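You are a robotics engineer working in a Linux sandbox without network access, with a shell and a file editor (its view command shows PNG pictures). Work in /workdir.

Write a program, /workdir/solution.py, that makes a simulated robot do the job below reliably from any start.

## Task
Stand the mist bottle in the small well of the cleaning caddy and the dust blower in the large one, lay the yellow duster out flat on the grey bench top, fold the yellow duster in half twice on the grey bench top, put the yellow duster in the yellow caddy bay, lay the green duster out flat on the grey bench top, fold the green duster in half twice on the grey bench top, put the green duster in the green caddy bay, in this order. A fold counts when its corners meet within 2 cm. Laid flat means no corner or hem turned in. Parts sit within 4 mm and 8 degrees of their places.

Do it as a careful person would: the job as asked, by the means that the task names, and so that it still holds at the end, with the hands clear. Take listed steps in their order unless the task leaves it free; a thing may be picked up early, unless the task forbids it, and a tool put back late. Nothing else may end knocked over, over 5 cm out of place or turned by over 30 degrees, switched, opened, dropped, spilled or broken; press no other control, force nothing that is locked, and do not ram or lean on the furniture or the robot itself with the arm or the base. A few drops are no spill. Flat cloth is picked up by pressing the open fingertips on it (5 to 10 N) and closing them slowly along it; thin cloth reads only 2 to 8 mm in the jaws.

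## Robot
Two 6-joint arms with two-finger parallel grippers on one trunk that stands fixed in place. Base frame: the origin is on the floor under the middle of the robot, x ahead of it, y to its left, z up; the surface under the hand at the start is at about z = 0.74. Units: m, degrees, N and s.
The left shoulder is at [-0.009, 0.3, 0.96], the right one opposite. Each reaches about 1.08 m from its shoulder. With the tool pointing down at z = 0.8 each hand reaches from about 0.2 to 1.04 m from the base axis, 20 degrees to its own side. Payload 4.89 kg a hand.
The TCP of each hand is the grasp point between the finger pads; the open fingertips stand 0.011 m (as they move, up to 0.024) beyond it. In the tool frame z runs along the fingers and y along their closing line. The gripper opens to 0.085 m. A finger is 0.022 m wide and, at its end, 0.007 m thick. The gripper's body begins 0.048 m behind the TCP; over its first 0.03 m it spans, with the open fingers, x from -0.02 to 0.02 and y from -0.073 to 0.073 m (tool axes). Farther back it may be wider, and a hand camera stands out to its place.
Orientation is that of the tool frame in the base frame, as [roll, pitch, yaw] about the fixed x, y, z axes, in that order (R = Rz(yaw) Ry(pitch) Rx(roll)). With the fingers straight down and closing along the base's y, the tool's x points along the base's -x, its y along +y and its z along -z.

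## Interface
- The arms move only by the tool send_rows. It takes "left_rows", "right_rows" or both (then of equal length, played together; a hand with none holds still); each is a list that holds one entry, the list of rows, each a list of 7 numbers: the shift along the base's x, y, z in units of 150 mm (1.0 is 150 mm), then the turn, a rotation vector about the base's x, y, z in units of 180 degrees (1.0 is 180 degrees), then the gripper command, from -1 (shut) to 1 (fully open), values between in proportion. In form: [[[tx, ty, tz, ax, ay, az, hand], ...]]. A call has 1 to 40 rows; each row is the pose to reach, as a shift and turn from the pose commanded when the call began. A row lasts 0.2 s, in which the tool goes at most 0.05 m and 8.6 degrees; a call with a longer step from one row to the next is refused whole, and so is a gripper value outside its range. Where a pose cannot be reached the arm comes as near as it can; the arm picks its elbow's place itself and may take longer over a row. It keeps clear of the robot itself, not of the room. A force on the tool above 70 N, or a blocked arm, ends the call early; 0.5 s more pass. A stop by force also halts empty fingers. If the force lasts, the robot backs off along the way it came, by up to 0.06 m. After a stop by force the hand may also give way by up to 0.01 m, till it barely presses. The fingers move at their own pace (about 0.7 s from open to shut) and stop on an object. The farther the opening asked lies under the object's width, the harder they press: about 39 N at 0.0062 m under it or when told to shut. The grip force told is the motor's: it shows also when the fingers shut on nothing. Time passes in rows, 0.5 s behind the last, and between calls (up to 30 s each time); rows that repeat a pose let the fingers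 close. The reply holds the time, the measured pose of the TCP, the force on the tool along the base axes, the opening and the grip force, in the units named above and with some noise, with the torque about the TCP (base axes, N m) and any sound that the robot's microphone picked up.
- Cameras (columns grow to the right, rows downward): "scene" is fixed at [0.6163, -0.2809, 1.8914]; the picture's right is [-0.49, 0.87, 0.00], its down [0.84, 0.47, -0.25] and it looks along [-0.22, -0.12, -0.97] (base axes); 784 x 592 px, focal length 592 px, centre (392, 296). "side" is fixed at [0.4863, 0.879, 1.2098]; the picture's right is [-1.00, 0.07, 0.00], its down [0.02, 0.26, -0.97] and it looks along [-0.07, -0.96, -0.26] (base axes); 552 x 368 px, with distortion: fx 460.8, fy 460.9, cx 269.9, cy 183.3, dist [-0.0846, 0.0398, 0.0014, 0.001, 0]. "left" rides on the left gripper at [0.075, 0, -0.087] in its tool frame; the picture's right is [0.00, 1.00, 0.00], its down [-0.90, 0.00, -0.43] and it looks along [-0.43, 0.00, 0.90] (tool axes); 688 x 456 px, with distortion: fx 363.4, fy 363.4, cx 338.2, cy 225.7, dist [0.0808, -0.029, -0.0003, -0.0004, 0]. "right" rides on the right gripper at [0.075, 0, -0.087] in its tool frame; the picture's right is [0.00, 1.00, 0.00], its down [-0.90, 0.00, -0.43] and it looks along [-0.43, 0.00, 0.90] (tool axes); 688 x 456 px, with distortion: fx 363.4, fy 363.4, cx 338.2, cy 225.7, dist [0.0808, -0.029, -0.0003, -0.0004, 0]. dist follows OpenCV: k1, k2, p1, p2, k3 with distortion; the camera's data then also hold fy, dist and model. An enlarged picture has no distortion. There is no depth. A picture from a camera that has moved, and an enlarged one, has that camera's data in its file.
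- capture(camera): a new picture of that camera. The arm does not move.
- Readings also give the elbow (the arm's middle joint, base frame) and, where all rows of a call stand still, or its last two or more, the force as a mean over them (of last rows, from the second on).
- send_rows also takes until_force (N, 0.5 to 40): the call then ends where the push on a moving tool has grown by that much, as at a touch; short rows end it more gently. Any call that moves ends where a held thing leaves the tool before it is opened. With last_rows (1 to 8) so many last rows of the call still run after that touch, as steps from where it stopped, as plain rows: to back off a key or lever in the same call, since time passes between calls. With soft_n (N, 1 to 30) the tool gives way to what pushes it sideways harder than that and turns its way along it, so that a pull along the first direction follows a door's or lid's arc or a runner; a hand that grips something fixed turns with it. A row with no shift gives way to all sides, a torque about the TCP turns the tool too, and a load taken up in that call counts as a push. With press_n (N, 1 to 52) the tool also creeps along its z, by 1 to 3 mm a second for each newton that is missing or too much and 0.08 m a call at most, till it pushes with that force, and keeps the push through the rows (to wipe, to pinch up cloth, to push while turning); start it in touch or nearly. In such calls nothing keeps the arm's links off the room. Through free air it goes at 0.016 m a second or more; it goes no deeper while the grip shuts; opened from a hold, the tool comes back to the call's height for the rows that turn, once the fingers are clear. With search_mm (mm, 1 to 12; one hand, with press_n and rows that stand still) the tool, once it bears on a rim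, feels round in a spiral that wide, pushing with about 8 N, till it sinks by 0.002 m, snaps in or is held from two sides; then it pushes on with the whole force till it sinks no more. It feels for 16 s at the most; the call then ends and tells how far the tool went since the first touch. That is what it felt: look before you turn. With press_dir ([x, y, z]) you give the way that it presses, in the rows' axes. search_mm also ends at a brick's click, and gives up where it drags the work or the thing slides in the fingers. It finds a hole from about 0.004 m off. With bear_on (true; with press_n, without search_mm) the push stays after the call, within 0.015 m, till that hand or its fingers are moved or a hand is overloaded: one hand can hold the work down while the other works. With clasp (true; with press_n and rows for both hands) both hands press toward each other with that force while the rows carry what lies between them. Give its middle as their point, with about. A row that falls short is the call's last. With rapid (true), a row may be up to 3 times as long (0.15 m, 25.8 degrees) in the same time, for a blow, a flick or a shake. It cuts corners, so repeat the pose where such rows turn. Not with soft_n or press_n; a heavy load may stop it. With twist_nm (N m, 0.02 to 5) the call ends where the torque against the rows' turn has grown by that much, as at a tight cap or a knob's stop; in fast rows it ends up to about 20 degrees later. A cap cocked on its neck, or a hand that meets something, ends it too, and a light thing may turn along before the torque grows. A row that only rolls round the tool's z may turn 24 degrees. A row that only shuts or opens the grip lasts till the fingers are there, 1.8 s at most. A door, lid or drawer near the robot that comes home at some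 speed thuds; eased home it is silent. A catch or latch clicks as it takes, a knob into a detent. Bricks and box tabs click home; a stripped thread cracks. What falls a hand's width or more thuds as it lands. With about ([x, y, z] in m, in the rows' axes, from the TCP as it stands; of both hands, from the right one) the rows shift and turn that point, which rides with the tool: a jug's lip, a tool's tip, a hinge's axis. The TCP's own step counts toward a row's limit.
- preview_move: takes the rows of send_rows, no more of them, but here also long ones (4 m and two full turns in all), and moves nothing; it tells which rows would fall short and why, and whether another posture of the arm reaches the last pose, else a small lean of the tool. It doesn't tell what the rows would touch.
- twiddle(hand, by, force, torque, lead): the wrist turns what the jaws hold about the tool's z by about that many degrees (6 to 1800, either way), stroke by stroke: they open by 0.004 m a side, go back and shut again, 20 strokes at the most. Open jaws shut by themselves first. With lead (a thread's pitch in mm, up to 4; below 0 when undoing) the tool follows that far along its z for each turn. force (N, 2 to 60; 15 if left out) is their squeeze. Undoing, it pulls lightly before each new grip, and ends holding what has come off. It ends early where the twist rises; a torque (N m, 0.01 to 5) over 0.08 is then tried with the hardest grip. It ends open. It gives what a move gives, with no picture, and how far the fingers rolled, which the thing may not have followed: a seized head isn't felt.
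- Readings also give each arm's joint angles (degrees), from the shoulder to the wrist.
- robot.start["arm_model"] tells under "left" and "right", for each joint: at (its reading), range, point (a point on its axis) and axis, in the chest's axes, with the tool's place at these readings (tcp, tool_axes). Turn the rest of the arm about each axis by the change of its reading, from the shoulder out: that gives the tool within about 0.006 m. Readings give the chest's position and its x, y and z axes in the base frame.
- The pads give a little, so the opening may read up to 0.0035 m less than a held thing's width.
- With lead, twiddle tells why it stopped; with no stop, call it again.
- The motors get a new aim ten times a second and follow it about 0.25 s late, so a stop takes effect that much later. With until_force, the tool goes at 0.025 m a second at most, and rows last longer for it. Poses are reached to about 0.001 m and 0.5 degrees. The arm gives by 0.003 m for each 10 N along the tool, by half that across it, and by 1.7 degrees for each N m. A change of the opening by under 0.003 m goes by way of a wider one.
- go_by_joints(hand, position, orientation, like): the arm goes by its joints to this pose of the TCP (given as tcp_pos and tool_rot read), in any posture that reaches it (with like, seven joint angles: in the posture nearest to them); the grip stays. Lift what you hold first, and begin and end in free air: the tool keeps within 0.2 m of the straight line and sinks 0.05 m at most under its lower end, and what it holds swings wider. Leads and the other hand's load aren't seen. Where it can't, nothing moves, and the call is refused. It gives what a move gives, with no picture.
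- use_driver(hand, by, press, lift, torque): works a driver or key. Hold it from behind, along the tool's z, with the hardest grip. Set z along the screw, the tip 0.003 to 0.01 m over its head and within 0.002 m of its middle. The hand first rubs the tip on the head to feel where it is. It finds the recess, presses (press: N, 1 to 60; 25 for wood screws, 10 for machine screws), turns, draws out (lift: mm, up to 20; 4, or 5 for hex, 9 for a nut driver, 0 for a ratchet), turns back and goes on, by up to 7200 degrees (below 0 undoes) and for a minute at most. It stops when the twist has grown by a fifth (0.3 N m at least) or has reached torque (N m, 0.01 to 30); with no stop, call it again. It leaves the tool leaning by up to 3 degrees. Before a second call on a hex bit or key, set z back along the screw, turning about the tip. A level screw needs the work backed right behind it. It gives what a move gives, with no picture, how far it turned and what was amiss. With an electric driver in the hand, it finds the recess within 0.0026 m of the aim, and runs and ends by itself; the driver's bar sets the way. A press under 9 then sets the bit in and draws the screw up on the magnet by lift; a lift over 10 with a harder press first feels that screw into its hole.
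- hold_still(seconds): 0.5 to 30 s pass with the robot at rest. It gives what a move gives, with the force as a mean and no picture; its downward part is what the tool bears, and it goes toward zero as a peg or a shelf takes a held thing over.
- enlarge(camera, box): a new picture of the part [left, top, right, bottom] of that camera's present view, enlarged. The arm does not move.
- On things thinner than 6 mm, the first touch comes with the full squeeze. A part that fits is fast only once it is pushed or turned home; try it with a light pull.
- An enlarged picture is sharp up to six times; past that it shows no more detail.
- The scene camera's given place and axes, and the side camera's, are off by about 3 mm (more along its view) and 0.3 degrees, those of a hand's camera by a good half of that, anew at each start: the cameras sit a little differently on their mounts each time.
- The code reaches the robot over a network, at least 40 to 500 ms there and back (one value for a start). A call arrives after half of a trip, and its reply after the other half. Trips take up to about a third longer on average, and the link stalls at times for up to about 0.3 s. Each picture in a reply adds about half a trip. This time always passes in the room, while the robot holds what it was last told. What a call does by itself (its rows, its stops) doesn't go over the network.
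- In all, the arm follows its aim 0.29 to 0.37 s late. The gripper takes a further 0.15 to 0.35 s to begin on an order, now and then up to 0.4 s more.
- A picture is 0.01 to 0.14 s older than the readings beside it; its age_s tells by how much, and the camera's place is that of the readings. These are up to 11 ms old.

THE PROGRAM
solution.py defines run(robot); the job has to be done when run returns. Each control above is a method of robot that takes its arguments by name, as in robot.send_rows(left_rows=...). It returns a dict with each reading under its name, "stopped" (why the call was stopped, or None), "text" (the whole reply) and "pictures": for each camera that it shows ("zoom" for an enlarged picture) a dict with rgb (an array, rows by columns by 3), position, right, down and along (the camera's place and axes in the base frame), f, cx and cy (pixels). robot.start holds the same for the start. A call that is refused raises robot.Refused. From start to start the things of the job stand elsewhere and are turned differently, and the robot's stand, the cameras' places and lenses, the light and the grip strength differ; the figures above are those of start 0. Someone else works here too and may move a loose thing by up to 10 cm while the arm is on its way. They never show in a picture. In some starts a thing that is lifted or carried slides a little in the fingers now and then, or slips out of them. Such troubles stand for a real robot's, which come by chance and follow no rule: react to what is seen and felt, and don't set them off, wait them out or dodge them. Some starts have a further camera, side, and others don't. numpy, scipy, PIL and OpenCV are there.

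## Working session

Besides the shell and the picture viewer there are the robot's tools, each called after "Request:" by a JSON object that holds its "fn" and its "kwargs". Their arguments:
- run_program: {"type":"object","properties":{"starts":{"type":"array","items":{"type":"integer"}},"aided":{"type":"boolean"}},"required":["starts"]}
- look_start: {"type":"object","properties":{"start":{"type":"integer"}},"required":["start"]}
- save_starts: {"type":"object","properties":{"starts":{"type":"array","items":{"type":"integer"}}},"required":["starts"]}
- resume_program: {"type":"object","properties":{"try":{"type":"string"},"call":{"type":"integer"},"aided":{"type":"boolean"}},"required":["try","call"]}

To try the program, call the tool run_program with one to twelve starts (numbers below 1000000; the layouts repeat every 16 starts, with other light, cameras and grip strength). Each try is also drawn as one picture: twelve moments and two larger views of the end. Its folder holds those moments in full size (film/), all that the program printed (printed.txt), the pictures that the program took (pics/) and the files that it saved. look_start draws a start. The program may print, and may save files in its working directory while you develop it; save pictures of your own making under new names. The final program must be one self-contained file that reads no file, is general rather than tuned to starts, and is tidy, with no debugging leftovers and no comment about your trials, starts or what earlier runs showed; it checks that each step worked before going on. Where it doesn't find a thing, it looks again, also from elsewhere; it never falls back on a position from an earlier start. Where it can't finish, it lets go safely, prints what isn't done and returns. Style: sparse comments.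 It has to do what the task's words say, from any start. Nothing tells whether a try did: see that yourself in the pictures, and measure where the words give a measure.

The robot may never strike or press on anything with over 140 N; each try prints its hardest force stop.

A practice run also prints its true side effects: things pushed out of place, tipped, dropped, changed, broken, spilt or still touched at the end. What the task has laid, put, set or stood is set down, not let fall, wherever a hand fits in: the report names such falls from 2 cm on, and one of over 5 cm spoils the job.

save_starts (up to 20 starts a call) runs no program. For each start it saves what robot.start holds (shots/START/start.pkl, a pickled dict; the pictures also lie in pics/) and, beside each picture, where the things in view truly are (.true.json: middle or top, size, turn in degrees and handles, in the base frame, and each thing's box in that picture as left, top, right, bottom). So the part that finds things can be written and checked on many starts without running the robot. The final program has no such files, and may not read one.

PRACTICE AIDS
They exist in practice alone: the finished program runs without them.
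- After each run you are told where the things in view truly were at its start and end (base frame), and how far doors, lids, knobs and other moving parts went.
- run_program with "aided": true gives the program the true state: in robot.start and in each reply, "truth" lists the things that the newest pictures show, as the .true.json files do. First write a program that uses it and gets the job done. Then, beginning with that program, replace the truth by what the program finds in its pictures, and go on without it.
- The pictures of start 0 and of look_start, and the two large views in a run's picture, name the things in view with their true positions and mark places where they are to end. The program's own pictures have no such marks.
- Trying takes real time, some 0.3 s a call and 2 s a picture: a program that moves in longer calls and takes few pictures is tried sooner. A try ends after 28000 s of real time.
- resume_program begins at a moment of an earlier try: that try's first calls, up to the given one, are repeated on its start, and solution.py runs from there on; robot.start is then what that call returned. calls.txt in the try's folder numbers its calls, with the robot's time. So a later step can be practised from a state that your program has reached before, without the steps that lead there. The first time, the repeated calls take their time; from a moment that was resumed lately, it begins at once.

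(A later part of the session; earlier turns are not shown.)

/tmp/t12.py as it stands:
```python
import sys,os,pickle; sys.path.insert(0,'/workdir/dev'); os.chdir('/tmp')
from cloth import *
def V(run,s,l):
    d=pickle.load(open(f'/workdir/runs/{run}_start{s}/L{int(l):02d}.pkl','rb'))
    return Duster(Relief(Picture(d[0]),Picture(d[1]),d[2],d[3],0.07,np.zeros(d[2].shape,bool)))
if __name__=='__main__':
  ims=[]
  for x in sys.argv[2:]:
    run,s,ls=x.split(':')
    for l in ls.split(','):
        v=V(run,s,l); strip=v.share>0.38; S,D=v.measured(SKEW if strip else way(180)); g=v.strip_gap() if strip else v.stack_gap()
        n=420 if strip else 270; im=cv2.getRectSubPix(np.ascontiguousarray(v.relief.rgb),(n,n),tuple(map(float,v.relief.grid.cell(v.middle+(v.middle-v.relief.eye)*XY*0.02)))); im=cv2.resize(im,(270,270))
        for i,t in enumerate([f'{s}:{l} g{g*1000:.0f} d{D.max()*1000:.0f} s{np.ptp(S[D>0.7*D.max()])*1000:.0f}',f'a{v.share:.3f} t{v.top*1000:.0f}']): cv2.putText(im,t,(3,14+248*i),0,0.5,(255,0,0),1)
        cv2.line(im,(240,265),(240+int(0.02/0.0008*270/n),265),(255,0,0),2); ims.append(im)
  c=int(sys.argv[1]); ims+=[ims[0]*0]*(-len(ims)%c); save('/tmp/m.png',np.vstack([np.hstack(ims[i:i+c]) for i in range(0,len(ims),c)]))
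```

View /tmp/m.png

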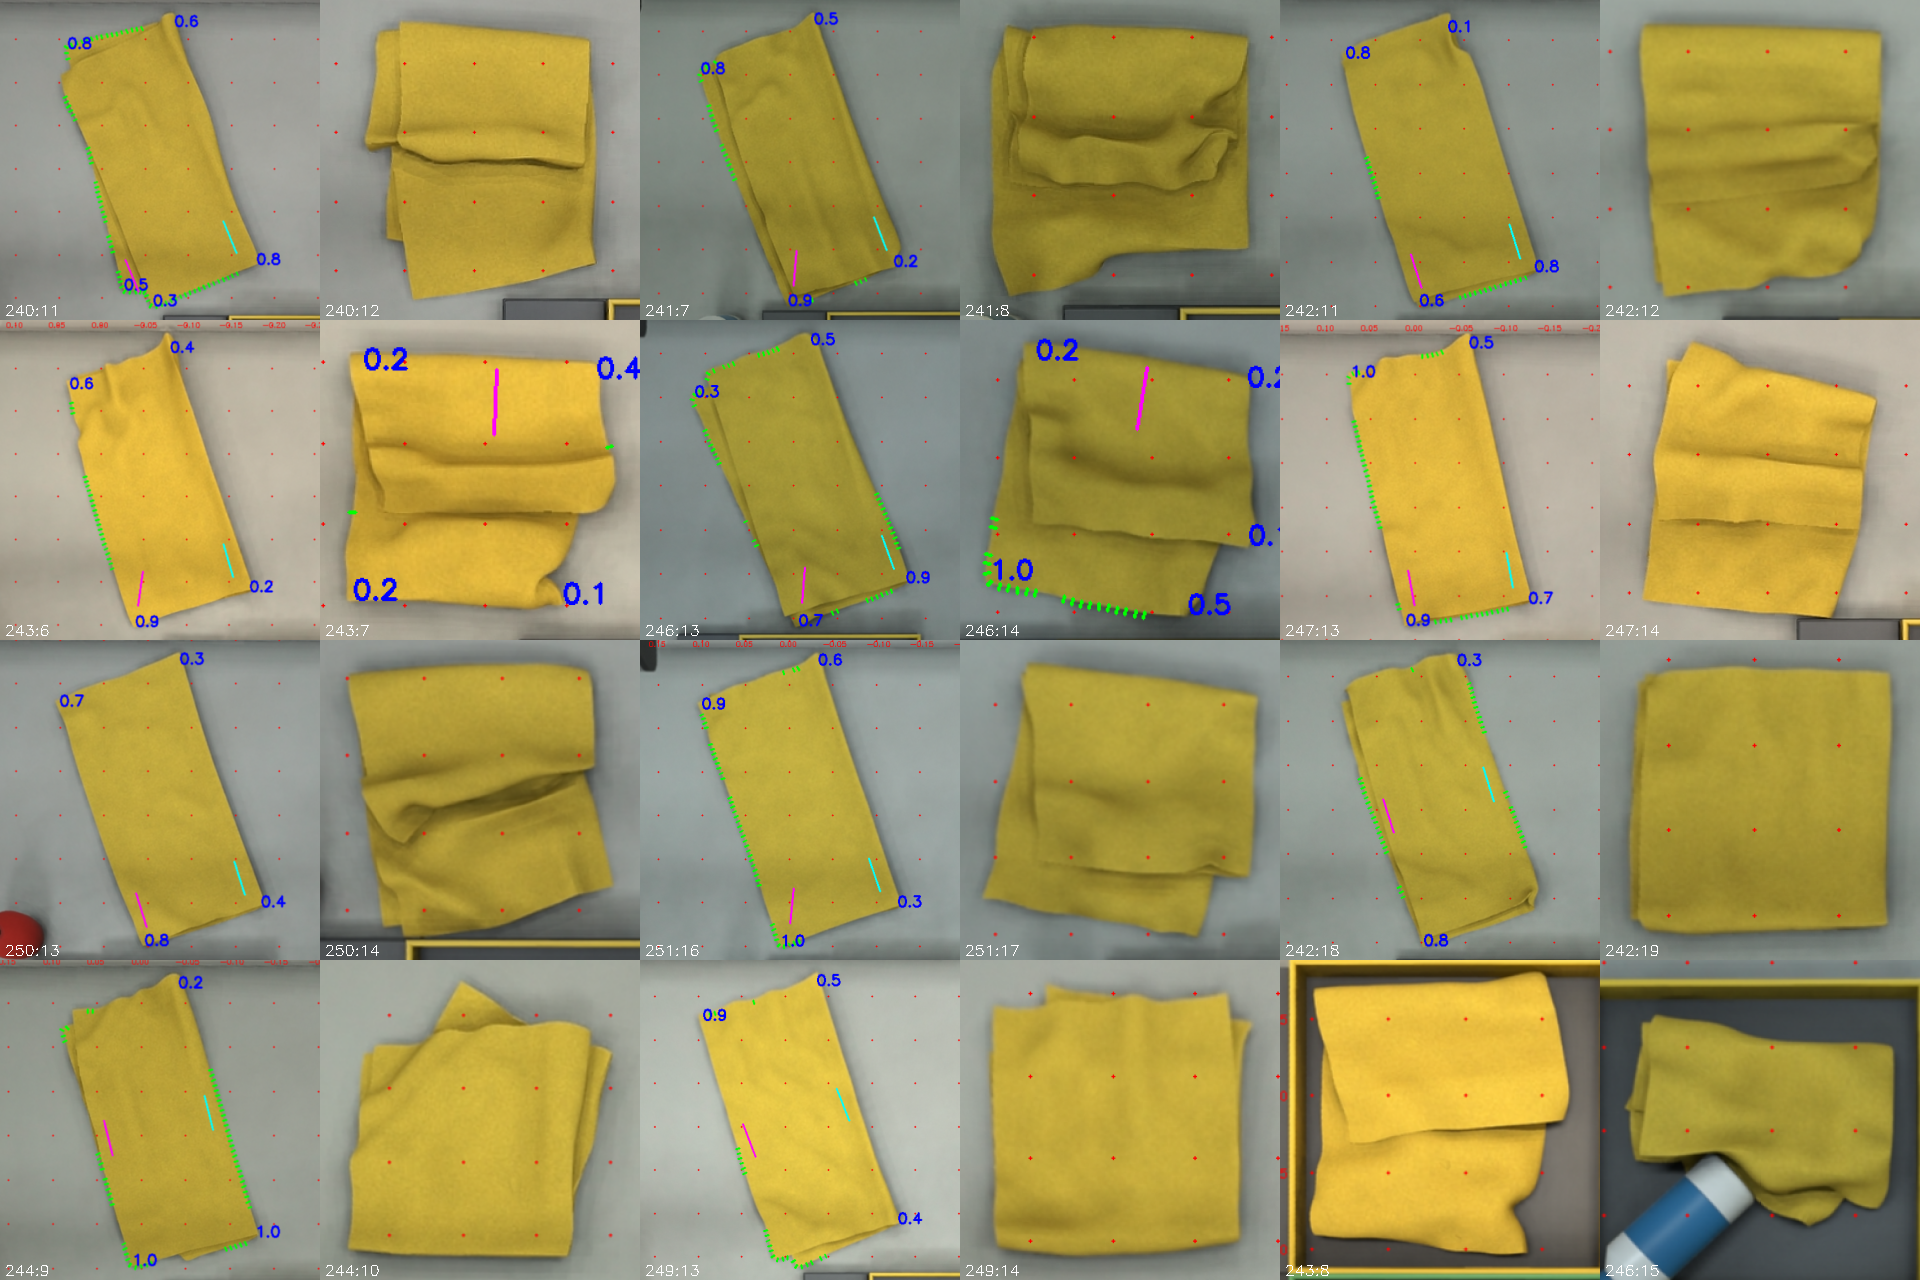

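```bash
cd /workdir; cat /tmp/t13.py; for s in 242 244 249; do grep -h -A12 'FOLD M' runs/025_start$s/log.txt | cut -c1-220; done; grep -h -B3 -A3 'out of reach' runs/025_start248/log.txt | cut -c1-250 | head -20;  grep -h -B2 'out of reach' runs/025_start245/log.txt | cut -c1-250 | head -8
```

```text
import sys; sys.path.insert(0,'/tmp')
from t12 import *
ims=[]
for x in sys.argv[2:]:
    run,s,ls=x.split(':')
    for l in ls.split(','):
        d=pickle.load(open(f'/workdir/runs/{run}_start{s}/L{int(l):02d}.pkl','rb')); v=V(run,s,l)
        c=v.quad[np.argmax(v.quad@way(45))]
        g=Grid(c[:2]-vec(0.065,0.095),c[:2]+vec(0.015,0.015),0.000275)
        im=Picture(d[0]).flat(g,TOP+0.008).astype(np.float32); sh=blur(im,1.0); im=np.clip(sh+3*(sh-blur(im,6)),0,255).astype(np.uint8)
        cv2.putText(im,f'{s}:{l} g{v.stack_gap()*1000:.0f}',(3,14),0,0.5,(255,0,0),1); cv2.line(im,(300,280),(300+int(0.02/g.res),280),(255,0,0),2); ims.append(im[:290,:398])
c=int(sys.argv[1]); ims+=[ims[0]*0]*(-len(ims)%c); save('/tmp/m.png',np.vstack([np.hstack(ims[i:i+c]) for i in range(0,len(ims),c)]))
[534|1803|c248] FOLD M
[542|1814|c250] pressed right [0.8272, -0.0793, 0.765] [180.0, -15.7, 107.3] F[-0.36, -2.04, 9.45] w=0.043 ff=3.5
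[542|1814|c250] pressed left [0.7909, 0.0416, 0.7657] [180.0, 16.0, 107.4] F[-1.23, 1.88, 10.1] w=0.0428 ff=3.1
[556|1874|c252] pinched right [0.8297, -0.0778, 0.7676] [179.3, -15.8, 107.6] F[-0.05, -0.17, 0.19] w=0.0032 ff=34.1
[556|1874|c252] pinched left [0.7918, 0.0401, 0.7681] [179.9, 16.2, 107.8] F[0.1, 0.05, 1.77] w=0.0028 ff=33.4
[556|1874|c252] CATCH 0.0028 0.0032
[559|1900|c254] tauten 0.003125 1.821
[559|1900|c254] hung right [0.8276, -0.0828, 0.9028] [-179.3, -16.3, 107.1] F[-0.3, 2.1, 0.6] w=0.0032 ff=33.9
[559|1900|c254] hung left [0.7887, 0.0455, 0.904] [-179.8, 15.8, 107.5] F[-0.3, -1.7, 0.4] w=0.0028 ff=33.8
[565|1942|c256] laid right [0.6958, -0.068, 0.7732] [154.1, -14.6, 96.5] F[0.1, 0.2, 0.6] w=0.0032 ff=33.1
[565|1942|c256] laid left [0.6979, 0.0661, 0.7745] [154.4, 14.5, 83.3] F[-0.4, -0.9, -0.7] w=0.0028 ff=34.2
[574|1961|c262] look L19 right area 0.2515 sides [0.15,0.147,0.148,0.143] top 0.0185 wavy 0.007568 blunt [0.006,0.011,0.002,0.006] keen [40.,49.,66.,60.] gaps 1 0.01534
[303|1085|c132] FOLD M
[311|1099|c134] pressed right [0.877, -0.078, 0.7643] [-179.9, 7.4, -75.5] F[-0.85, -1.86, 10.21] w=0.0427 ff=2.3
[311|1099|c134] pressed left [0.8478, 0.037, 0.7653] [179.8, 7.6, 104.0] F[-1.54, 1.94, 12.42] w=0.0439 ff=3.3
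[324|1179|c136] pinched right [0.878, -0.0762, 0.767] [-179.4, 7.6, -75.5] F[0.03, 0.15, 0.83] w=0.0038 ff=20.7
[324|1179|c136] pinched left [0.8485, 0.0354, 0.7685] [179.6, 8.0, 104.0] F[0.0, -0.25, 0.75] w=0.0024 ff=21.1
[324|1179|c136] CATCH 0.0024 0.0038
[328|1207|c138] tauten 0.00178 1.648
[328|1207|c138] hung right [0.8741, -0.0808, 0.9028] [179.2, 8.4, -76.2] F[-0.3, 1.6, 0.0] w=0.0038 ff=20.3
[328|1207|c138] hung left [0.8448, 0.0421, 0.902] [-179.9, 8.2, 104.0] F[-0.4, -1.8, 0.9] w=0.0024 ff=20.6
[334|1252|c140] laid right [0.7416, -0.0635, 0.7726] [-154.8, 7.0, -86.7] F[0.0, 3.2, 0.4] w=0.0038 ff=20.6
[334|1252|c140] laid left [0.7446, 0.0637, 0.7725] [154.6, 7.6, 86.3] F[0.3, -3.3, 0.5] w=0.0024 ff=20.6
[342|1273|c146] look L10 right area 0.2752 sides [0.144,0.141,0.152,0.166] top 0.0315 wavy 0.03464 blunt [0.007,0.004,0.001,0.014] keen [46.,71.,55.,57.] gaps 1 0.01185
[353|1288|c152] look L11 right area 0.2769 sides [0.148,0.142,0.15,0.165] top 0.0305 wavy 0.03309 blunt [0.009,0.004,0.001,0.012] keen [48.,71.,55.,59.] gaps 1 0.0136
[425|1511|c174] FOLD M
[435|1526|c176] pressed right [0.8787, -0.0659, 0.7653] [-179.5, 15.8, -68.7] F[0.02, -2.04, 11.99] w=0.0432 ff=3.6
[435|1526|c176] pressed left [0.8355, 0.0444, 0.7645] [180.0, 8.1, 110.8] F[-1.59, 1.42, 12.32] w=0.0431 ff=4.5
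[437|1536|c177]    note: stopped in row 3 (left hand): the held thing left the tool; the commanded pose is now the measured one
[439|1548|c178] pinched right [0.8797, -0.0642, 0.7675] [-178.9, 15.4, -68.7] F[-0.21, -0.07, 3.62] w=0.0032 ff=19.7
[439|1548|c178] pinched left [0.8368, 0.0433, 0.7674] [-179.9, 8.2, 111.3] F[0.38, -0.15, 4.42] w=0.004 ff=19.9
[439|1548|c178] CATCH 0.004 0.0032
[443|1569|c180] tauten 0.001227 2.013
[443|1569|c180] hung right [0.8784, -0.0729, 0.9145] [179.9, 16.0, -69.2] F[-1.6, 1.8, 0.0] w=0.0028 ff=19.9
[443|1569|c180] hung left [0.832, 0.0454, 0.9156] [-179.5, 7.9, 110.8] F[1.0, -1.5, -0.2] w=0.004 ff=19.9
[449|1601|c182] laid right [0.7487, -0.067, 0.7745] [-154.1, 14.2, -83.0] F[0.6, 1.6, 1.5] w=0.0028 ff=19.3
[449|1601|c182] laid left [0.7473, 0.0608, 0.7738] [154.7, 7.5, 86.5] F[-0.5, -2.3, -0.1] w=0.004 ff=19.3
[458|1620|c188] look L14 right area 0.2615 sides [0.16,0.14,0.146,0.154] top 0.0205 wavy 0.008128 blunt [0.012,0.006,0.005,0.008] keen [78.,56.,53.,55.] gaps 1 0.02812
[303|1088|c123] drawn [[-0.02,0.021,0.],[0.026,-0.016,0.]] left [0.6785, 0.1787, 0.7652] [179.8, 0.3, 179.7] F[0.5, -1.9, 5.6] w=0.0 ff=20.9 right [0.9318, -0.1007, 0.7665] [179.9, 7.7, 148.7] F[-0.9, 1.5, 3.2] w=0.0 ff=20.4
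[314|1118|c129] drawn [[0.001,0.012,0.],[-0.027,0.001,0.]] left [0.9409, 0.1655, 0.7675] [180.0, 16.1, 175.1] F[-0.3, -1.5, 4.1] w=0.0 ff=20.7 right [0.6609, -0.0995, 0.7655] [179.9, -0.1, 178.0] F[0.7, -0.7, 2.8] w=0.0 ff=20.0
[321|1134|c134] look L10 right area 0.9703 sides [0.281,0.284,0.288,0.287] top 0.009 wavy 0.006888 blunt [0.001,0.003,0.002,0.005] keen [80.,61.,70.,58.] gaps 0.2981 0.359
[321|1138|c134] MISHAP the fold is out of reach
[331|1150|c139] look L11 right area 0.9716 sides [0.281,0.284,0.288,0.288] top 0.009 wavy 0.01125 blunt [0.001,0.003,0.002,0.005] keen [79.,60.,69.,63.] gaps 0.2981 0.36
[341|1171|c143] drawn [[0.006,0.006,0.],[-0.009,-0.007,0.]] left [0.9361, 0.1708, 0.7673] [180.0, 16.1, 178.7] F[-1.1, -0.6, 5.1] w=0.0002 ff=19.0 right [0.6729, -0.1, 0.7654] [179.8, 0.4, 173.3] F[-0.3, 1.0, 3.4] w=0.0001 ff=20.9
[348|1191|c148] look L12 right area 0.8703 sides [0.242,0.286,0.306,0.252] top 0.042 wavy 0.02879 blunt [0.006,0.001,0.013,0.004] keen [15.,61.,67.,52.] gaps 1 0.3592
--
[366|1234|c157] cannot draw
[378|1263|c161] drawn [[0.044,0.006,0.],[0.028,-0.,0.]] left [0.9303, 0.2239, 0.7664] [179.8, 7.6, -173.0] F[-2.0, -1.2, 3.9] w=0.0 ff=19.9 right [0.6592, 0.1703, 0.7664] [179.6, 7.9, 179.7] F[1.1, -0.2, 3.0] w=0.0001 ff=21.1
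[385|1277|c166] look L14 right area 0.9782 sides [0.289,0.281,0.287,0.29] top 0.012 wavy 0.005691 blunt [0.007,0.001,0.001,0.005] keen [82.,77.,63.,54.] gaps 0.2941 0.3522
[385|1282|c166] MISHAP the fold is out of reach
[396|1294|c171] look L15 right area 0.9792 sides [0.289,0.281,0.287,0.291] top 0.012 wavy 0.006109 blunt [0.007,0.001,0.002,0.005] keen [84.,75.,67.,54.] gaps 0.2945 0.3555
[396|1298|c171] MISHAP the fold is out of reach
[406|1310|c176] look L16 right area 0.9781 sides [0.289,0.281,0.287,0.29] top 0.012 wavy 0.004934 blunt [0.007,0.001,0.001,0.005] keen [83.,71.,68.,52.] gaps 0.2951 0.3502
[406|1314|c176] MISHAP the fold is out of reach
[417|1327|c181] look L17 right area 0.9794 sides [0.289,0.281,0.288,0.29] top 0.012 wavy 0.005112 blunt [0.006,0.001,0.002,0.004] keen [75.,72.,68.,56.] gaps 0.2937 0.3559
[417|1332|c181] MISHAP the fold is out of reach
[427|1345|c186] look L18 right area 0.9793 sides [0.289,0.28,0.288,0.29] top 0.0125 wavy 0.005396 blunt [0.006,0.001,0.002,0.005] keen [75.,79.,68.,53.] gaps 0.2931 0.356
[427|1355|c186] MISHAP the fold is out of reach
[384|1374|c174] unpinched left [0.9728, 0.1255, 0.7639] [180.0, 12.3, 137.3] F[-1.1, -2.7, 4.6] w=0.0501 ff=0.3
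[390|1387|c178] look L13 right area 0.9706 sides [0.287,0.283,0.287,0.29] top 0.011 wavy 0.007088 blunt [0.003,0.004,0.008,0.002] keen [71.,64.,74.,64.] gaps 0.2948 0.3472
[390|1398|c178] MISHAP the fold is out of reach
[402|1415|c183] look L14 right area 0.9698 sides [0.287,0.282,0.287,0.29] top 0.0115 wavy 0.006895 blunt [0.004,0.004,0.008,0.002] keen [67.,66.,65.,62.] gaps 0.2943 0.3468
[402|1426|c183] MISHAP the fold is out of reach
[414|1439|c188] look L15 right area 0.9713 sides [0.287,0.282,0.287,0.29] top 0.0105 wavy 0.006811 blunt [0.003,0.004,0.008,0.002] keen [69.,68.,73.,56.] gaps 0.2953 0.3473
[414|1445|c188] MISHAP the fold is out of reach
```

```bash
cd /workdir; cat dev/lib.py
```

```text
import functools
import itertools
from collections import namedtuple

import numpy as np
import cv2
from scipy import ndimage
from scipy.optimize import minimize
from scipy.spatial.transform import Rotation as Rot

TOP = 0.74
FELT = TOP + 0.0025
SIDE = {'left': 1.0, 'right': -1.0}
OTHER = {'left': 'right', 'right': 'left'}
UP = np.array([0.0, 0.0, 1.0])
XY = np.array([1.0, 1.0, 0.0])
SHUT = -1.0
SHOULDER = np.array([0.06, -0.42, 0.96])


def vec(*a):
    return np.array(a, float)


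def at(p, z):
    return vec(p[0], p[1], z)


def norm(v):
    return float(np.linalg.norm(v))


def unit(v):
    return np.asarray(v, float) / max(norm(v), 1e-9)


def cross(a, b):
    return vec(a[1] * b[2] - a[2] * b[1], a[2] * b[0] - a[0] * b[2], a[0] * b[1] - a[1] * b[0])


def heading(d):
    return float(np.degrees(np.arctan2(d[1], d[0])))


def way(deg):
    return vec(np.cos(np.radians(deg)), np.sin(np.radians(deg)), 0)


def wrap(deg, period=360.0):
    return (deg + period / 2) % period - period / 2


def turn(axis, deg):
    return cv2.Rodrigues(unit(axis) * np.radians(deg))[0]


def degrees(R):
    return float(np.degrees(np.arccos(np.clip((np.trace(R) - 1) / 2, -1, 1))))


def ramp(x, zero, one):
    return np.clip((x - zero) / (one - zero), 0, 1)


def righting(axis):
    """The shortest turn that stands this axis upright."""
    return turn(cross(axis, UP) + vec(1e-9, 0, 0), np.degrees(np.arccos(np.clip(axis[2], -1, 1))))


def down(yaw=0.0, lean=0.0, toward=None):
    """Tool pointing down, its fingertips leaning toward a heading (by default away from its camera)."""
    R = turn(UP, yaw) @ np.diag([-1.0, 1.0, -1.0])
    return turn(way((yaw if toward is None else toward) - 90), lean) @ R


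def jaw(opening):
    return float(np.clip(opening / 0.0425 - 1, -1, 1))


def tip(opening):
    """How far the fingertips stand beyond the TCP."""
    return 0.024 - 0.057 * (1 - np.sqrt(1 - (opening / 0.114 - 0.105) ** 2))


def wrist(hand, p, R):
    """The wrist's three joints from the tool back, the distance from the shoulder, and the last joint's angle."""
    m = vec(1, -SIDE[hand], 1)
    z, x = R[:, 2] * m, R[:, 0] * m
    c = (p - 0.242 * R[:, 2]) * m - SHOULDER
    pan = np.arctan2(c[1], c[0]) - np.arcsin(min(1, 0.134 / np.hypot(c[0], c[1])))
    across = vec(-np.sin(pan), np.cos(pan), 0)
    w = unit(cross(z, across))
    joints = np.array([c, c - 0.1 * w, c - 0.1 * w - 0.134 * across])
    return (joints + SHOULDER) * m, norm(joints[2]), np.degrees(np.arctan2(cross(-w, x) @ z, -w @ x))


def stretch(hand, p, R):
    return wrist(hand, p, R)[1:]


def placed(balls, p, R):
    return np.c_[p + balls[:, :3] @ R.T, balls[:, 3]]


def gripper(p, R, opening=0.0):
    """Balls (x, y, z, radius) that stand for a gripper with its camera."""
    w, end = opening / 2, tip(opening)
    finger = [(-0.005, w + 0.004, end - 0.006, 0.008), (0.005, w + 0.004, end - 0.006, 0.008), (0, w + 0.004, end - 0.018, 0.012),
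              (0, w + 0.008, end - 0.038, 0.015), (0, 0.017 + 0.85 * w, -0.045, 0.018), (0, 0.049 + 0.2 * w, -0.073, 0.017)]
    rest = [(0, 0, -0.07, 0.028), (0.08, 0, -0.1, 0.028), (-0.043, 0, -0.093, 0.026)]
    rest += [(0, 0, z, 0.045) for z in (-0.105, -0.14, -0.18, -0.22, -0.26)]
    return placed(np.array(finger + [(x, -y, z, r) for x, y, z, r in finger] + rest), p, R)


def body(hand, p, R, opening=0.0):
    """Balls that stand for a gripper and its arm."""
    joints, span, _ = wrist(hand, p, R)
    shoulder = SHOULDER * vec(1, -SIDE[hand], 1)
    u = unit(joints[2] - shoulder)
    bend = np.sqrt(max(0.0, 0.409 ** 2 - (span / 2) ** 2))
    chain = [*joints, (joints[2] + shoulder) / 2 + bend * unit(UP - u[2] * u)]
    links = np.vstack([np.linspace(a, b, n, endpoint=False) for a, b, n in zip(chain, chain[1:], (2, 3, 7))])
    aside = 1.45 * (joints[1] - joints[2])
    upper = np.linspace(chain[3] + aside, shoulder + aside, 4)[:3]
    links = np.vstack([links, joints[1] + 0.2 * (joints[1] - joints[0]), chain[3], chain[3] + aside / 2, upper])
    return np.vstack([gripper(p, R, opening), np.c_[links, np.full(len(links), 0.058)]])


def gap(a, b):
    return float((np.linalg.norm(a[:, None, :3] - b[None, :, :3], axis=2) - a[:, None, 3] - b[None, :, 3]).min())


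def block(middle, size, yaw, top, rounding=0.0):
    return [middle[0], middle[1], size[0] / 2, size[1] / 2, *way(yaw)[:2], top, rounding]


def frame(middle, size, yaw, top, thick):
    """The four walls of an open box."""
    return [block(at(middle, 0) + way(yaw + 90 * k) * (size[k % 2] - thick) / 2, (thick, size[1 - k % 2]), yaw + 90 * k, top)
            for k in range(4)]


def outside(a, b):
    """The signed distance from a corner, given those from its two faces."""
    return np.hypot(np.maximum(a, 0), np.maximum(b, 0)) + np.minimum(np.maximum(a, b), 0)


class Room(dict):
    """Named lists of upright blocks that the arms keep clear of."""

    def gaps(self, balls, without=()):
        x, y, long, wide, c, s, top, rounding = np.array([b for k, v in self.items() if k not in without for b in v]).T
        dx, dy = balls[:, :1] - x, balls[:, 1:2] - y
        level = outside(np.abs(dx * c + dy * s) - long, np.abs(dy * c - dx * s) - wide) - rounding
        return outside(level, balls[:, 2:3] - top).min(1) - balls[:, 3]

    def gap(self, balls):
        return float(self.gaps(balls).min())


def outward(hand, p):
    return heading(p[:2] - vec(0.06, 0.42 * SIDE[hand]))


def reaching(hand, p, R, limit=0.8):
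    """R, leaned away from the shoulder as far as it takes to reach p."""
    axis = way(outward(hand, p) - 90)
    for lean in range(0, 62, 2):
        S = turn(axis, lean) @ R
        if stretch(hand, p, S)[0] < limit:
            break
    return S


def touching(p, R, opening, z=FELT):
    """The TCP's place when the fingertips stand on height z round p."""
    return at(p, z + 0.011 * abs(R[2, 0])) - R[:, 2] * tip(opening)


class Picture:
    def __init__(self, data):
        self.data = data
        self.rgb = data['rgb']
        self.pos = np.array(data['position'], float)
        self.axes = np.array([data['right'], data['down'], data['along']], float)
        self.f = vec(data['f'], data.get('fy', data['f']))
        self.centre = vec(data['cx'], data['cy'])
        self.dist = np.array(data.get('dist', np.zeros(5)), float)
        self.K = np.array([[self.f[0], 0, self.centre[0]], [0, self.f[1], self.centre[1]], [0, 0, 1]])

    def project(self, points):
        q = (np.asarray(points) - self.pos) @ self.axes.T
        n = np.clip(q[..., :2] / np.maximum(q[..., 2:], 1e-3), -1.4, 1.4)
        if self.dist.any():
            k1, k2, p1, p2, _ = self.dist
            x, y = n[..., 0], n[..., 1]
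            r2 = x * x + y * y
            k = 1 + k1 * r2 + k2 * r2 * r2
            n = np.stack([x * k + 2 * p1 * x * y + p2 * (r2 + 2 * x * x),
                          y * k + p1 * (r2 + 2 * y * y) + 2 * p2 * x * y], -1)
        return n * self.f + self.centre

    def ray(self, uv):
        uv = np.asarray(uv, float)
        n = cv2.undistortPoints(uv.reshape(-1, 1, 2), self.K, self.dist).reshape(-1, 2)
        return (np.c_[n, np.ones(len(n))] @ self.axes).reshape(uv.shape[:-1] + (3,))

    def onto(self, uv, z):
        d = self.ray(uv)
        return self.pos + d * ((z - self.pos[2]) / d[..., 2])[..., None]

    def warp(self, rays, size):
        """The picture seen along rays @ (column, row, 1); black where it does not reach."""
        H = np.linalg.inv(self.axes @ rays)
        maps = cv2.initUndistortRectifyMap(self.K, self.dist, H, np.eye(3), size, cv2.CV_32FC1)
        x, y, z = (a * np.arange(size[0]) + b * np.arange(size[1])[:, None] + c for a, b, c in self.axes @ rays)
        return cv2.remap(self.rgb, *maps, cv2.INTER_LINEAR) * (np.maximum(np.abs(x), np.abs(y)) < 1.3 * z)[..., None]

    def flat(self, grid, z):
        """The picture laid on a level raster at height z."""
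        return self.warp(np.c_[(0, -grid.res, 0), (-grid.res, 0, 0), at(grid.high, z) - self.pos], grid.shape[::-1])

    def balanced(self):
        """The picture with its light greys made neutral and of one brightness."""
        pixels = self.rgb[::4, ::4].reshape(-1, 3).astype(np.float32)
        grey = pixels[np.ptp(pixels, axis=1) < 0.27 * pixels.max(1)]
        light = grey[grey.sum(1) >= np.percentile(grey.sum(1), 70)] if len(grey) else pixels + 1
        return Picture({**self.data, 'rgb': np.clip(self.rgb * (170 / np.median(light, 0)), 0, 255).astype(np.uint8)})

    def toward(self, point, half, n):
        """An n by n picture, from the same place, of what lies within half of the point."""
        along = unit(point - self.pos)
        right = unit(cross(self.axes[1], along))
        view = Picture(dict(rgb=None, position=self.pos, right=right, down=cross(along, right), along=along,
                            f=n / 2 * norm(point - self.pos) / half, cx=n / 2, cy=n / 2))
        view.rgb = self.warp(view.axes.T @ np.array([[1, 0, -n / 2], [0, 1, -n / 2], [0, 0, view.f[0]]]), (n, n))
        return view


class Grid:
    """A level raster seen from above: rows run toward -x, columns toward -y."""

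    def __init__(self, low, high, res):
        self.res, self.high = res, vec(high[0], high[1])
        self.shape = tuple(np.ceil((self.high - np.asarray(low)[:2]) / res).astype(int))

    def points(self, z):
        r, c = np.indices(self.shape, np.float32)
        return np.stack([self.high[0] - r * self.res, self.high[1] - c * self.res, np.full_like(r, z)], -1)

    def cell(self, p):
        """Column and row."""
        return ((self.high - np.asarray(p)[..., :2]) / self.res)[..., ::-1]

    def place(self, cell):
        return self.high - np.asarray(cell, float)[..., ::-1] * self.res


def blur(image, sigma):
    return cv2.GaussianBlur(image, (0, 0), sigma)


def disc(radius):
    return cv2.getStructuringElement(cv2.MORPH_ELLIPSE, (2 * int(radius) + 1,) * 2)


def largest(mask):
    n, labels, stats, _ = cv2.connectedComponentsWithStats(mask.astype(np.uint8))
    return labels == 1 + np.argmax(stats[1:, 4]) if n > 1 else mask.astype(bool)


HUES = {'yellow': (15, 34, 120), 'green': (46, 82, 70), 'blue': (99, 116, 85), 'red': (170, 10, 110)}


def coloured(rgb, colour):
    low, high, least = HUES[colour]
    h, s, v = cv2.split(cv2.cvtColor(rgb, cv2.COLOR_RGB2HSV))
    return ((h.astype(int) - low) % 180 <= (high - low) % 180) & (s > least) & (v > 20)


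def shade(rgb):
    return np.log(cv2.cvtColor(rgb, cv2.COLOR_RGB2GRAY).astype(np.float32) + 4)


def grain(rgb):
    """The fine texture along the rows, at an even contrast."""
    g = blur(shade(rgb), 0.7)
    g -= cv2.GaussianBlur(g, (21, 1), 2.5)
    return g / (np.sqrt(blur(g * g, 2.5)) + 0.002)


class Relief:
    """A duster's outline and heights over the bench, from two pictures taken side by side."""

    def __init__(self, a, b, grid, colour, tallest, hidden):
        self.grid = grid
        first, second = a.flat(grid, TOP), b.flat(grid, TOP)
        tinted = coloured(first, colour) & ~hidden
        self.patches = cv2.morphologyEx(tinted.astype(np.uint8), cv2.MORPH_OPEN, disc(0.004 / grid.res)) > 0
        seen = tinted & (cv2.dilate(largest(self.patches).astype(np.uint8), disc(0.004 / grid.res)) > 0)
        A, B = grain(first), grain(second)
        base, above = a.pos[1] - b.pos[1], a.pos[2] - TOP
        shifts = np.arange(-3, abs(base) * tallest / (above - tallest) / grid.res + 1).astype(int)
        power = blur(A * A, 4), blur(B * B, 4)
        score = []
        for s in shifts * int(np.sign(base)):
            score.append(blur(A * np.roll(B, s, 1), 4) / np.sqrt(power[0] * np.roll(power[1], s, 1) + 1e-6))
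        score = np.array(score)
        k = np.clip(score.argmax(0), 1, len(shifts) - 2)
        lo, mid, hi = (np.take_along_axis(score, (k + i)[None], 0)[0] for i in (-1, 0, 1))
        shift = (shifts[k] + np.clip((lo - hi) / np.minimum(2 * (lo + hi - 2 * mid), -1e-6), -1, 1)) * grid.res
        height = cv2.medianBlur((above * shift / (abs(base) + shift)).astype(np.float32), 5)
        sure = (cv2.erode(seen.astype(np.uint8), np.ones((11, 1))) > 0) & (mid > 0.4)
        if sure.any():
            height = height[tuple(ndimage.distance_transform_edt(~sure, return_distances=False, return_indices=True))]
            height += 0.003 - np.clip(np.percentile(height[sure], 1), -0.005, 0.003)
        self.rgb, self.mask, self.height, self.sure = first, seen, height, sure
        grey = shade(first)
        self.lines = (blur(grey, 4) - blur(grey, 1.5)) * cv2.erode(seen.astype(np.uint8), disc(6))
        self.eye = a.pos

    def seen(self, image, points):
        cell = self.grid.cell(points)
        return ndimage.map_coordinates(image, [cell[..., 1], cell[..., 0]], order=1, mode='nearest')

    def behind(self, points):
        """Where the cloth above these points of the bench shows in the raster."""
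        shown = points
        for _ in range(3):
            height = self.seen(self.height, shown)[..., None]
            shown = points + (points - self.eye) * XY * height / (self.eye[2] - TOP - height)
        return shown

    def at(self, points):
        return self.seen(self.height, self.behind(points))

    def covers(self, points):
        return self.seen(self.mask.astype(np.float32), self.behind(points))


class Outline:
    """A relief's rim in steps of 2 mm, anticlockwise from above, with its bends and how thick it is."""
    STEP = 0.002

    def __init__(self, relief):
        self.relief = relief
        res = relief.grid.res
        rim = max(cv2.findContours(relief.mask.astype(np.uint8), cv2.RETR_EXTERNAL, cv2.CHAIN_APPROX_NONE)[0], key=len)
        rim = ndimage.gaussian_filter1d(rim[:, 0].astype(float), 1.5, axis=0, mode='wrap')
        s = np.r_[0, np.cumsum(np.linalg.norm(np.roll(rim, -1, 0) - rim, axis=1))] * res
        t = np.arange(0, s[-1], self.STEP)
        self.cells = np.stack([np.interp(t, s, np.r_[rim[:, k], rim[0, k]]) for k in (0, 1)], 1)
        flat = np.c_[relief.grid.place(self.cells), np.full(len(t), TOP)]
        self.n = len(t)
        along = np.roll(flat, -4, 0) - np.roll(flat, 4, 0)
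        self.inward = np.cross(UP, along / np.linalg.norm(along, axis=1, keepdims=True))
        depths = np.arange(0.003, 0.031, 0.002)
        self.profile = relief.seen(relief.height, flat[:, None] + self.inward[:, None] * depths[:, None])
        edge = ndimage.median_filter(self.profile[:, 0], 11, mode='wrap')
        self.xy = (flat + (relief.eye - flat) * (edge / (relief.eye[2] - TOP))[:, None]) * XY
        self.thick = ndimage.median_filter(self.profile[:, :6].max(1), 5, mode='wrap')
        self.bend = self.turning(self.xy, 8)
        self.keenness = np.min([self.turning(flat, k) for k in (3, 7, 12)], axis=0)

    @staticmethod
    def turning(xy, k):
        a, b = xy - np.roll(xy, k, 0), np.roll(xy, -k, 0) - xy
        return np.degrees(np.arctan2(np.cross(a, b)[:, 2], (a * b).sum(1)))

    def peaks(self, least=45):
        return np.flatnonzero((self.bend > least) & (self.bend == ndimage.maximum_filter1d(self.bend, 15, mode='wrap')))

    def part(self, i, n, sense=1):
        return (i + sense * np.arange(n)) % self.n


class Arms:
    def __init__(self, robot):
        self.robot, self.now = robot, robot.start
        self.grip = {h: SHUT if self.now[h + '_finger_force'] > 5 else jaw(self.width(h)) for h in SIDE}
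        shown = robot.start['pictures']
        self.mount = {h: (Picture(shown[h]), self.pos(h), self.rot(h)) for h in SIDE if h in shown}

    def pos(self, hand):
        return np.array(self.now[hand + '_tcp_pos'])

    def rot(self, hand):
        return Rot.from_euler('xyz', self.now[hand + '_tool_rot'], degrees=True).as_matrix()

    def width(self, hand):
        return self.now[hand + '_grip_width']

    def force(self, hand):
        return np.array(self.now.get(hand + '_mean force', self.now[hand + '_force']))

    def note(self, reply):
        if 'left_tcp_pos' in reply:
            self.now = reply
        return reply

    def play(self, poses, **options):
        """Send one row for each (place, orientation, grip) of each hand; tell why it stopped, if it did."""
        base = {h: (self.pos(h), self.rot(h)) for h in poses}
        for i in range(0, len(next(iter(poses.values()))), 40):
            rows = {}
            for h, all_poses in poses.items():
                part, (p0, R0) = all_poses[i:i + 40], base[h]
                rows[h + '_rows'] = [[[*map(float, (p - p0) / 0.15),
                                       *map(float, Rot.from_matrix(R @ R0.T).as_rotvec() / np.pi), float(g)]
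                                      for p, R, g in part]]
                base[h], self.grip[h] = part[-1][:2], part[-1][2]
            try:
                stopped = self.note(self.robot.send_rows(**rows, **options))['stopped']
            except self.robot.Refused as refusal:
                stopped = str(refusal)
                print('REFUSED', stopped)  #D
            if stopped:
                return stopped
        return None

    def pose(self, hand):
        return self.pos(hand), self.rot(hand), self.grip[hand]

    def rows(self, ways, speed=0.23, start=None):
        """Row by row through each hand's waypoints (place, orientation, grip); None or no entry keeps a value."""
        now = {h: start[h] if start else self.pose(h) for h in ways}
        poses = {h: [] for h in ways}
        for k in range(max(map(len, ways.values()))):
            if not any(k < len(points) and points[k] for points in ways.values()):
                continue
            goal, spin, n = {}, {}, 1
            for h, points in ways.items():
                asked = (*points[k], None, None, None)[:3] if k < len(points) else (None,) * 3
                goal[h] = tuple(old if new is None else new for new, old in zip(asked, now[h]))
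                spin[h] = Rot.from_matrix(goal[h][1] @ now[h][1].T).as_rotvec()
                n = max(n, norm(goal[h][0] - now[h][0]) / (0.2 * speed), np.degrees(norm(spin[h])) / 8)
            for h in ways:
                (p, R, g), (q, _, e) = now[h], goal[h]
                for f in np.linspace(0, 1, int(np.ceil(n)) + 1)[1:]:
                    poses[h].append((p + f * (q - p), cv2.Rodrigues(f * spin[h])[0] @ R, g + f * (e - g)))
            now = goal
        return poses

    def move(self, ways, speed=0.23, hold=0, **options):
        return self.play({h: rows + rows[-1:] * hold for h, rows in self.rows(ways, speed).items()}, **options)

    def see(self, camera):
        picture = Picture(self.note(self.robot.capture(camera=camera))['pictures'][camera])
        if camera in SIDE:
            self.mount[camera] = picture, self.pos(camera), self.rot(camera)
        return picture

    def expect(self, hand, pose=None):
        """The hand's camera as it now stands, or would at a pose, without taking a picture."""
        if hand not in self.mount:
            self.see(hand)
        old, p, R = self.mount[hand]
        q, S = (pose or self.pose(hand))[:2]
        view = Picture(old.data)
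        view.pos, view.axes = q + S @ R.T @ (old.pos - p), old.axes @ R @ S.T
        return view

    def zoom(self, hand, points):
        """An enlarged picture that holds these points."""
        view = self.expect(hand)
        size = vec(*view.rgb.shape[1::-1])
        uv = np.clip(view.project(points), 0, size)
        half = size * np.clip(max(np.ptp(uv, axis=0) / size), 1 / 6, 1) / 2
        middle = np.clip((uv.min(0) + uv.max(0)) / 2, half, size - half)
        box = [int(round(x)) for x in (*(middle - half), *(middle + half))]
        return Picture(self.note(self.robot.enlarge(camera=hand, box=box))['pictures']['zoom'])
```

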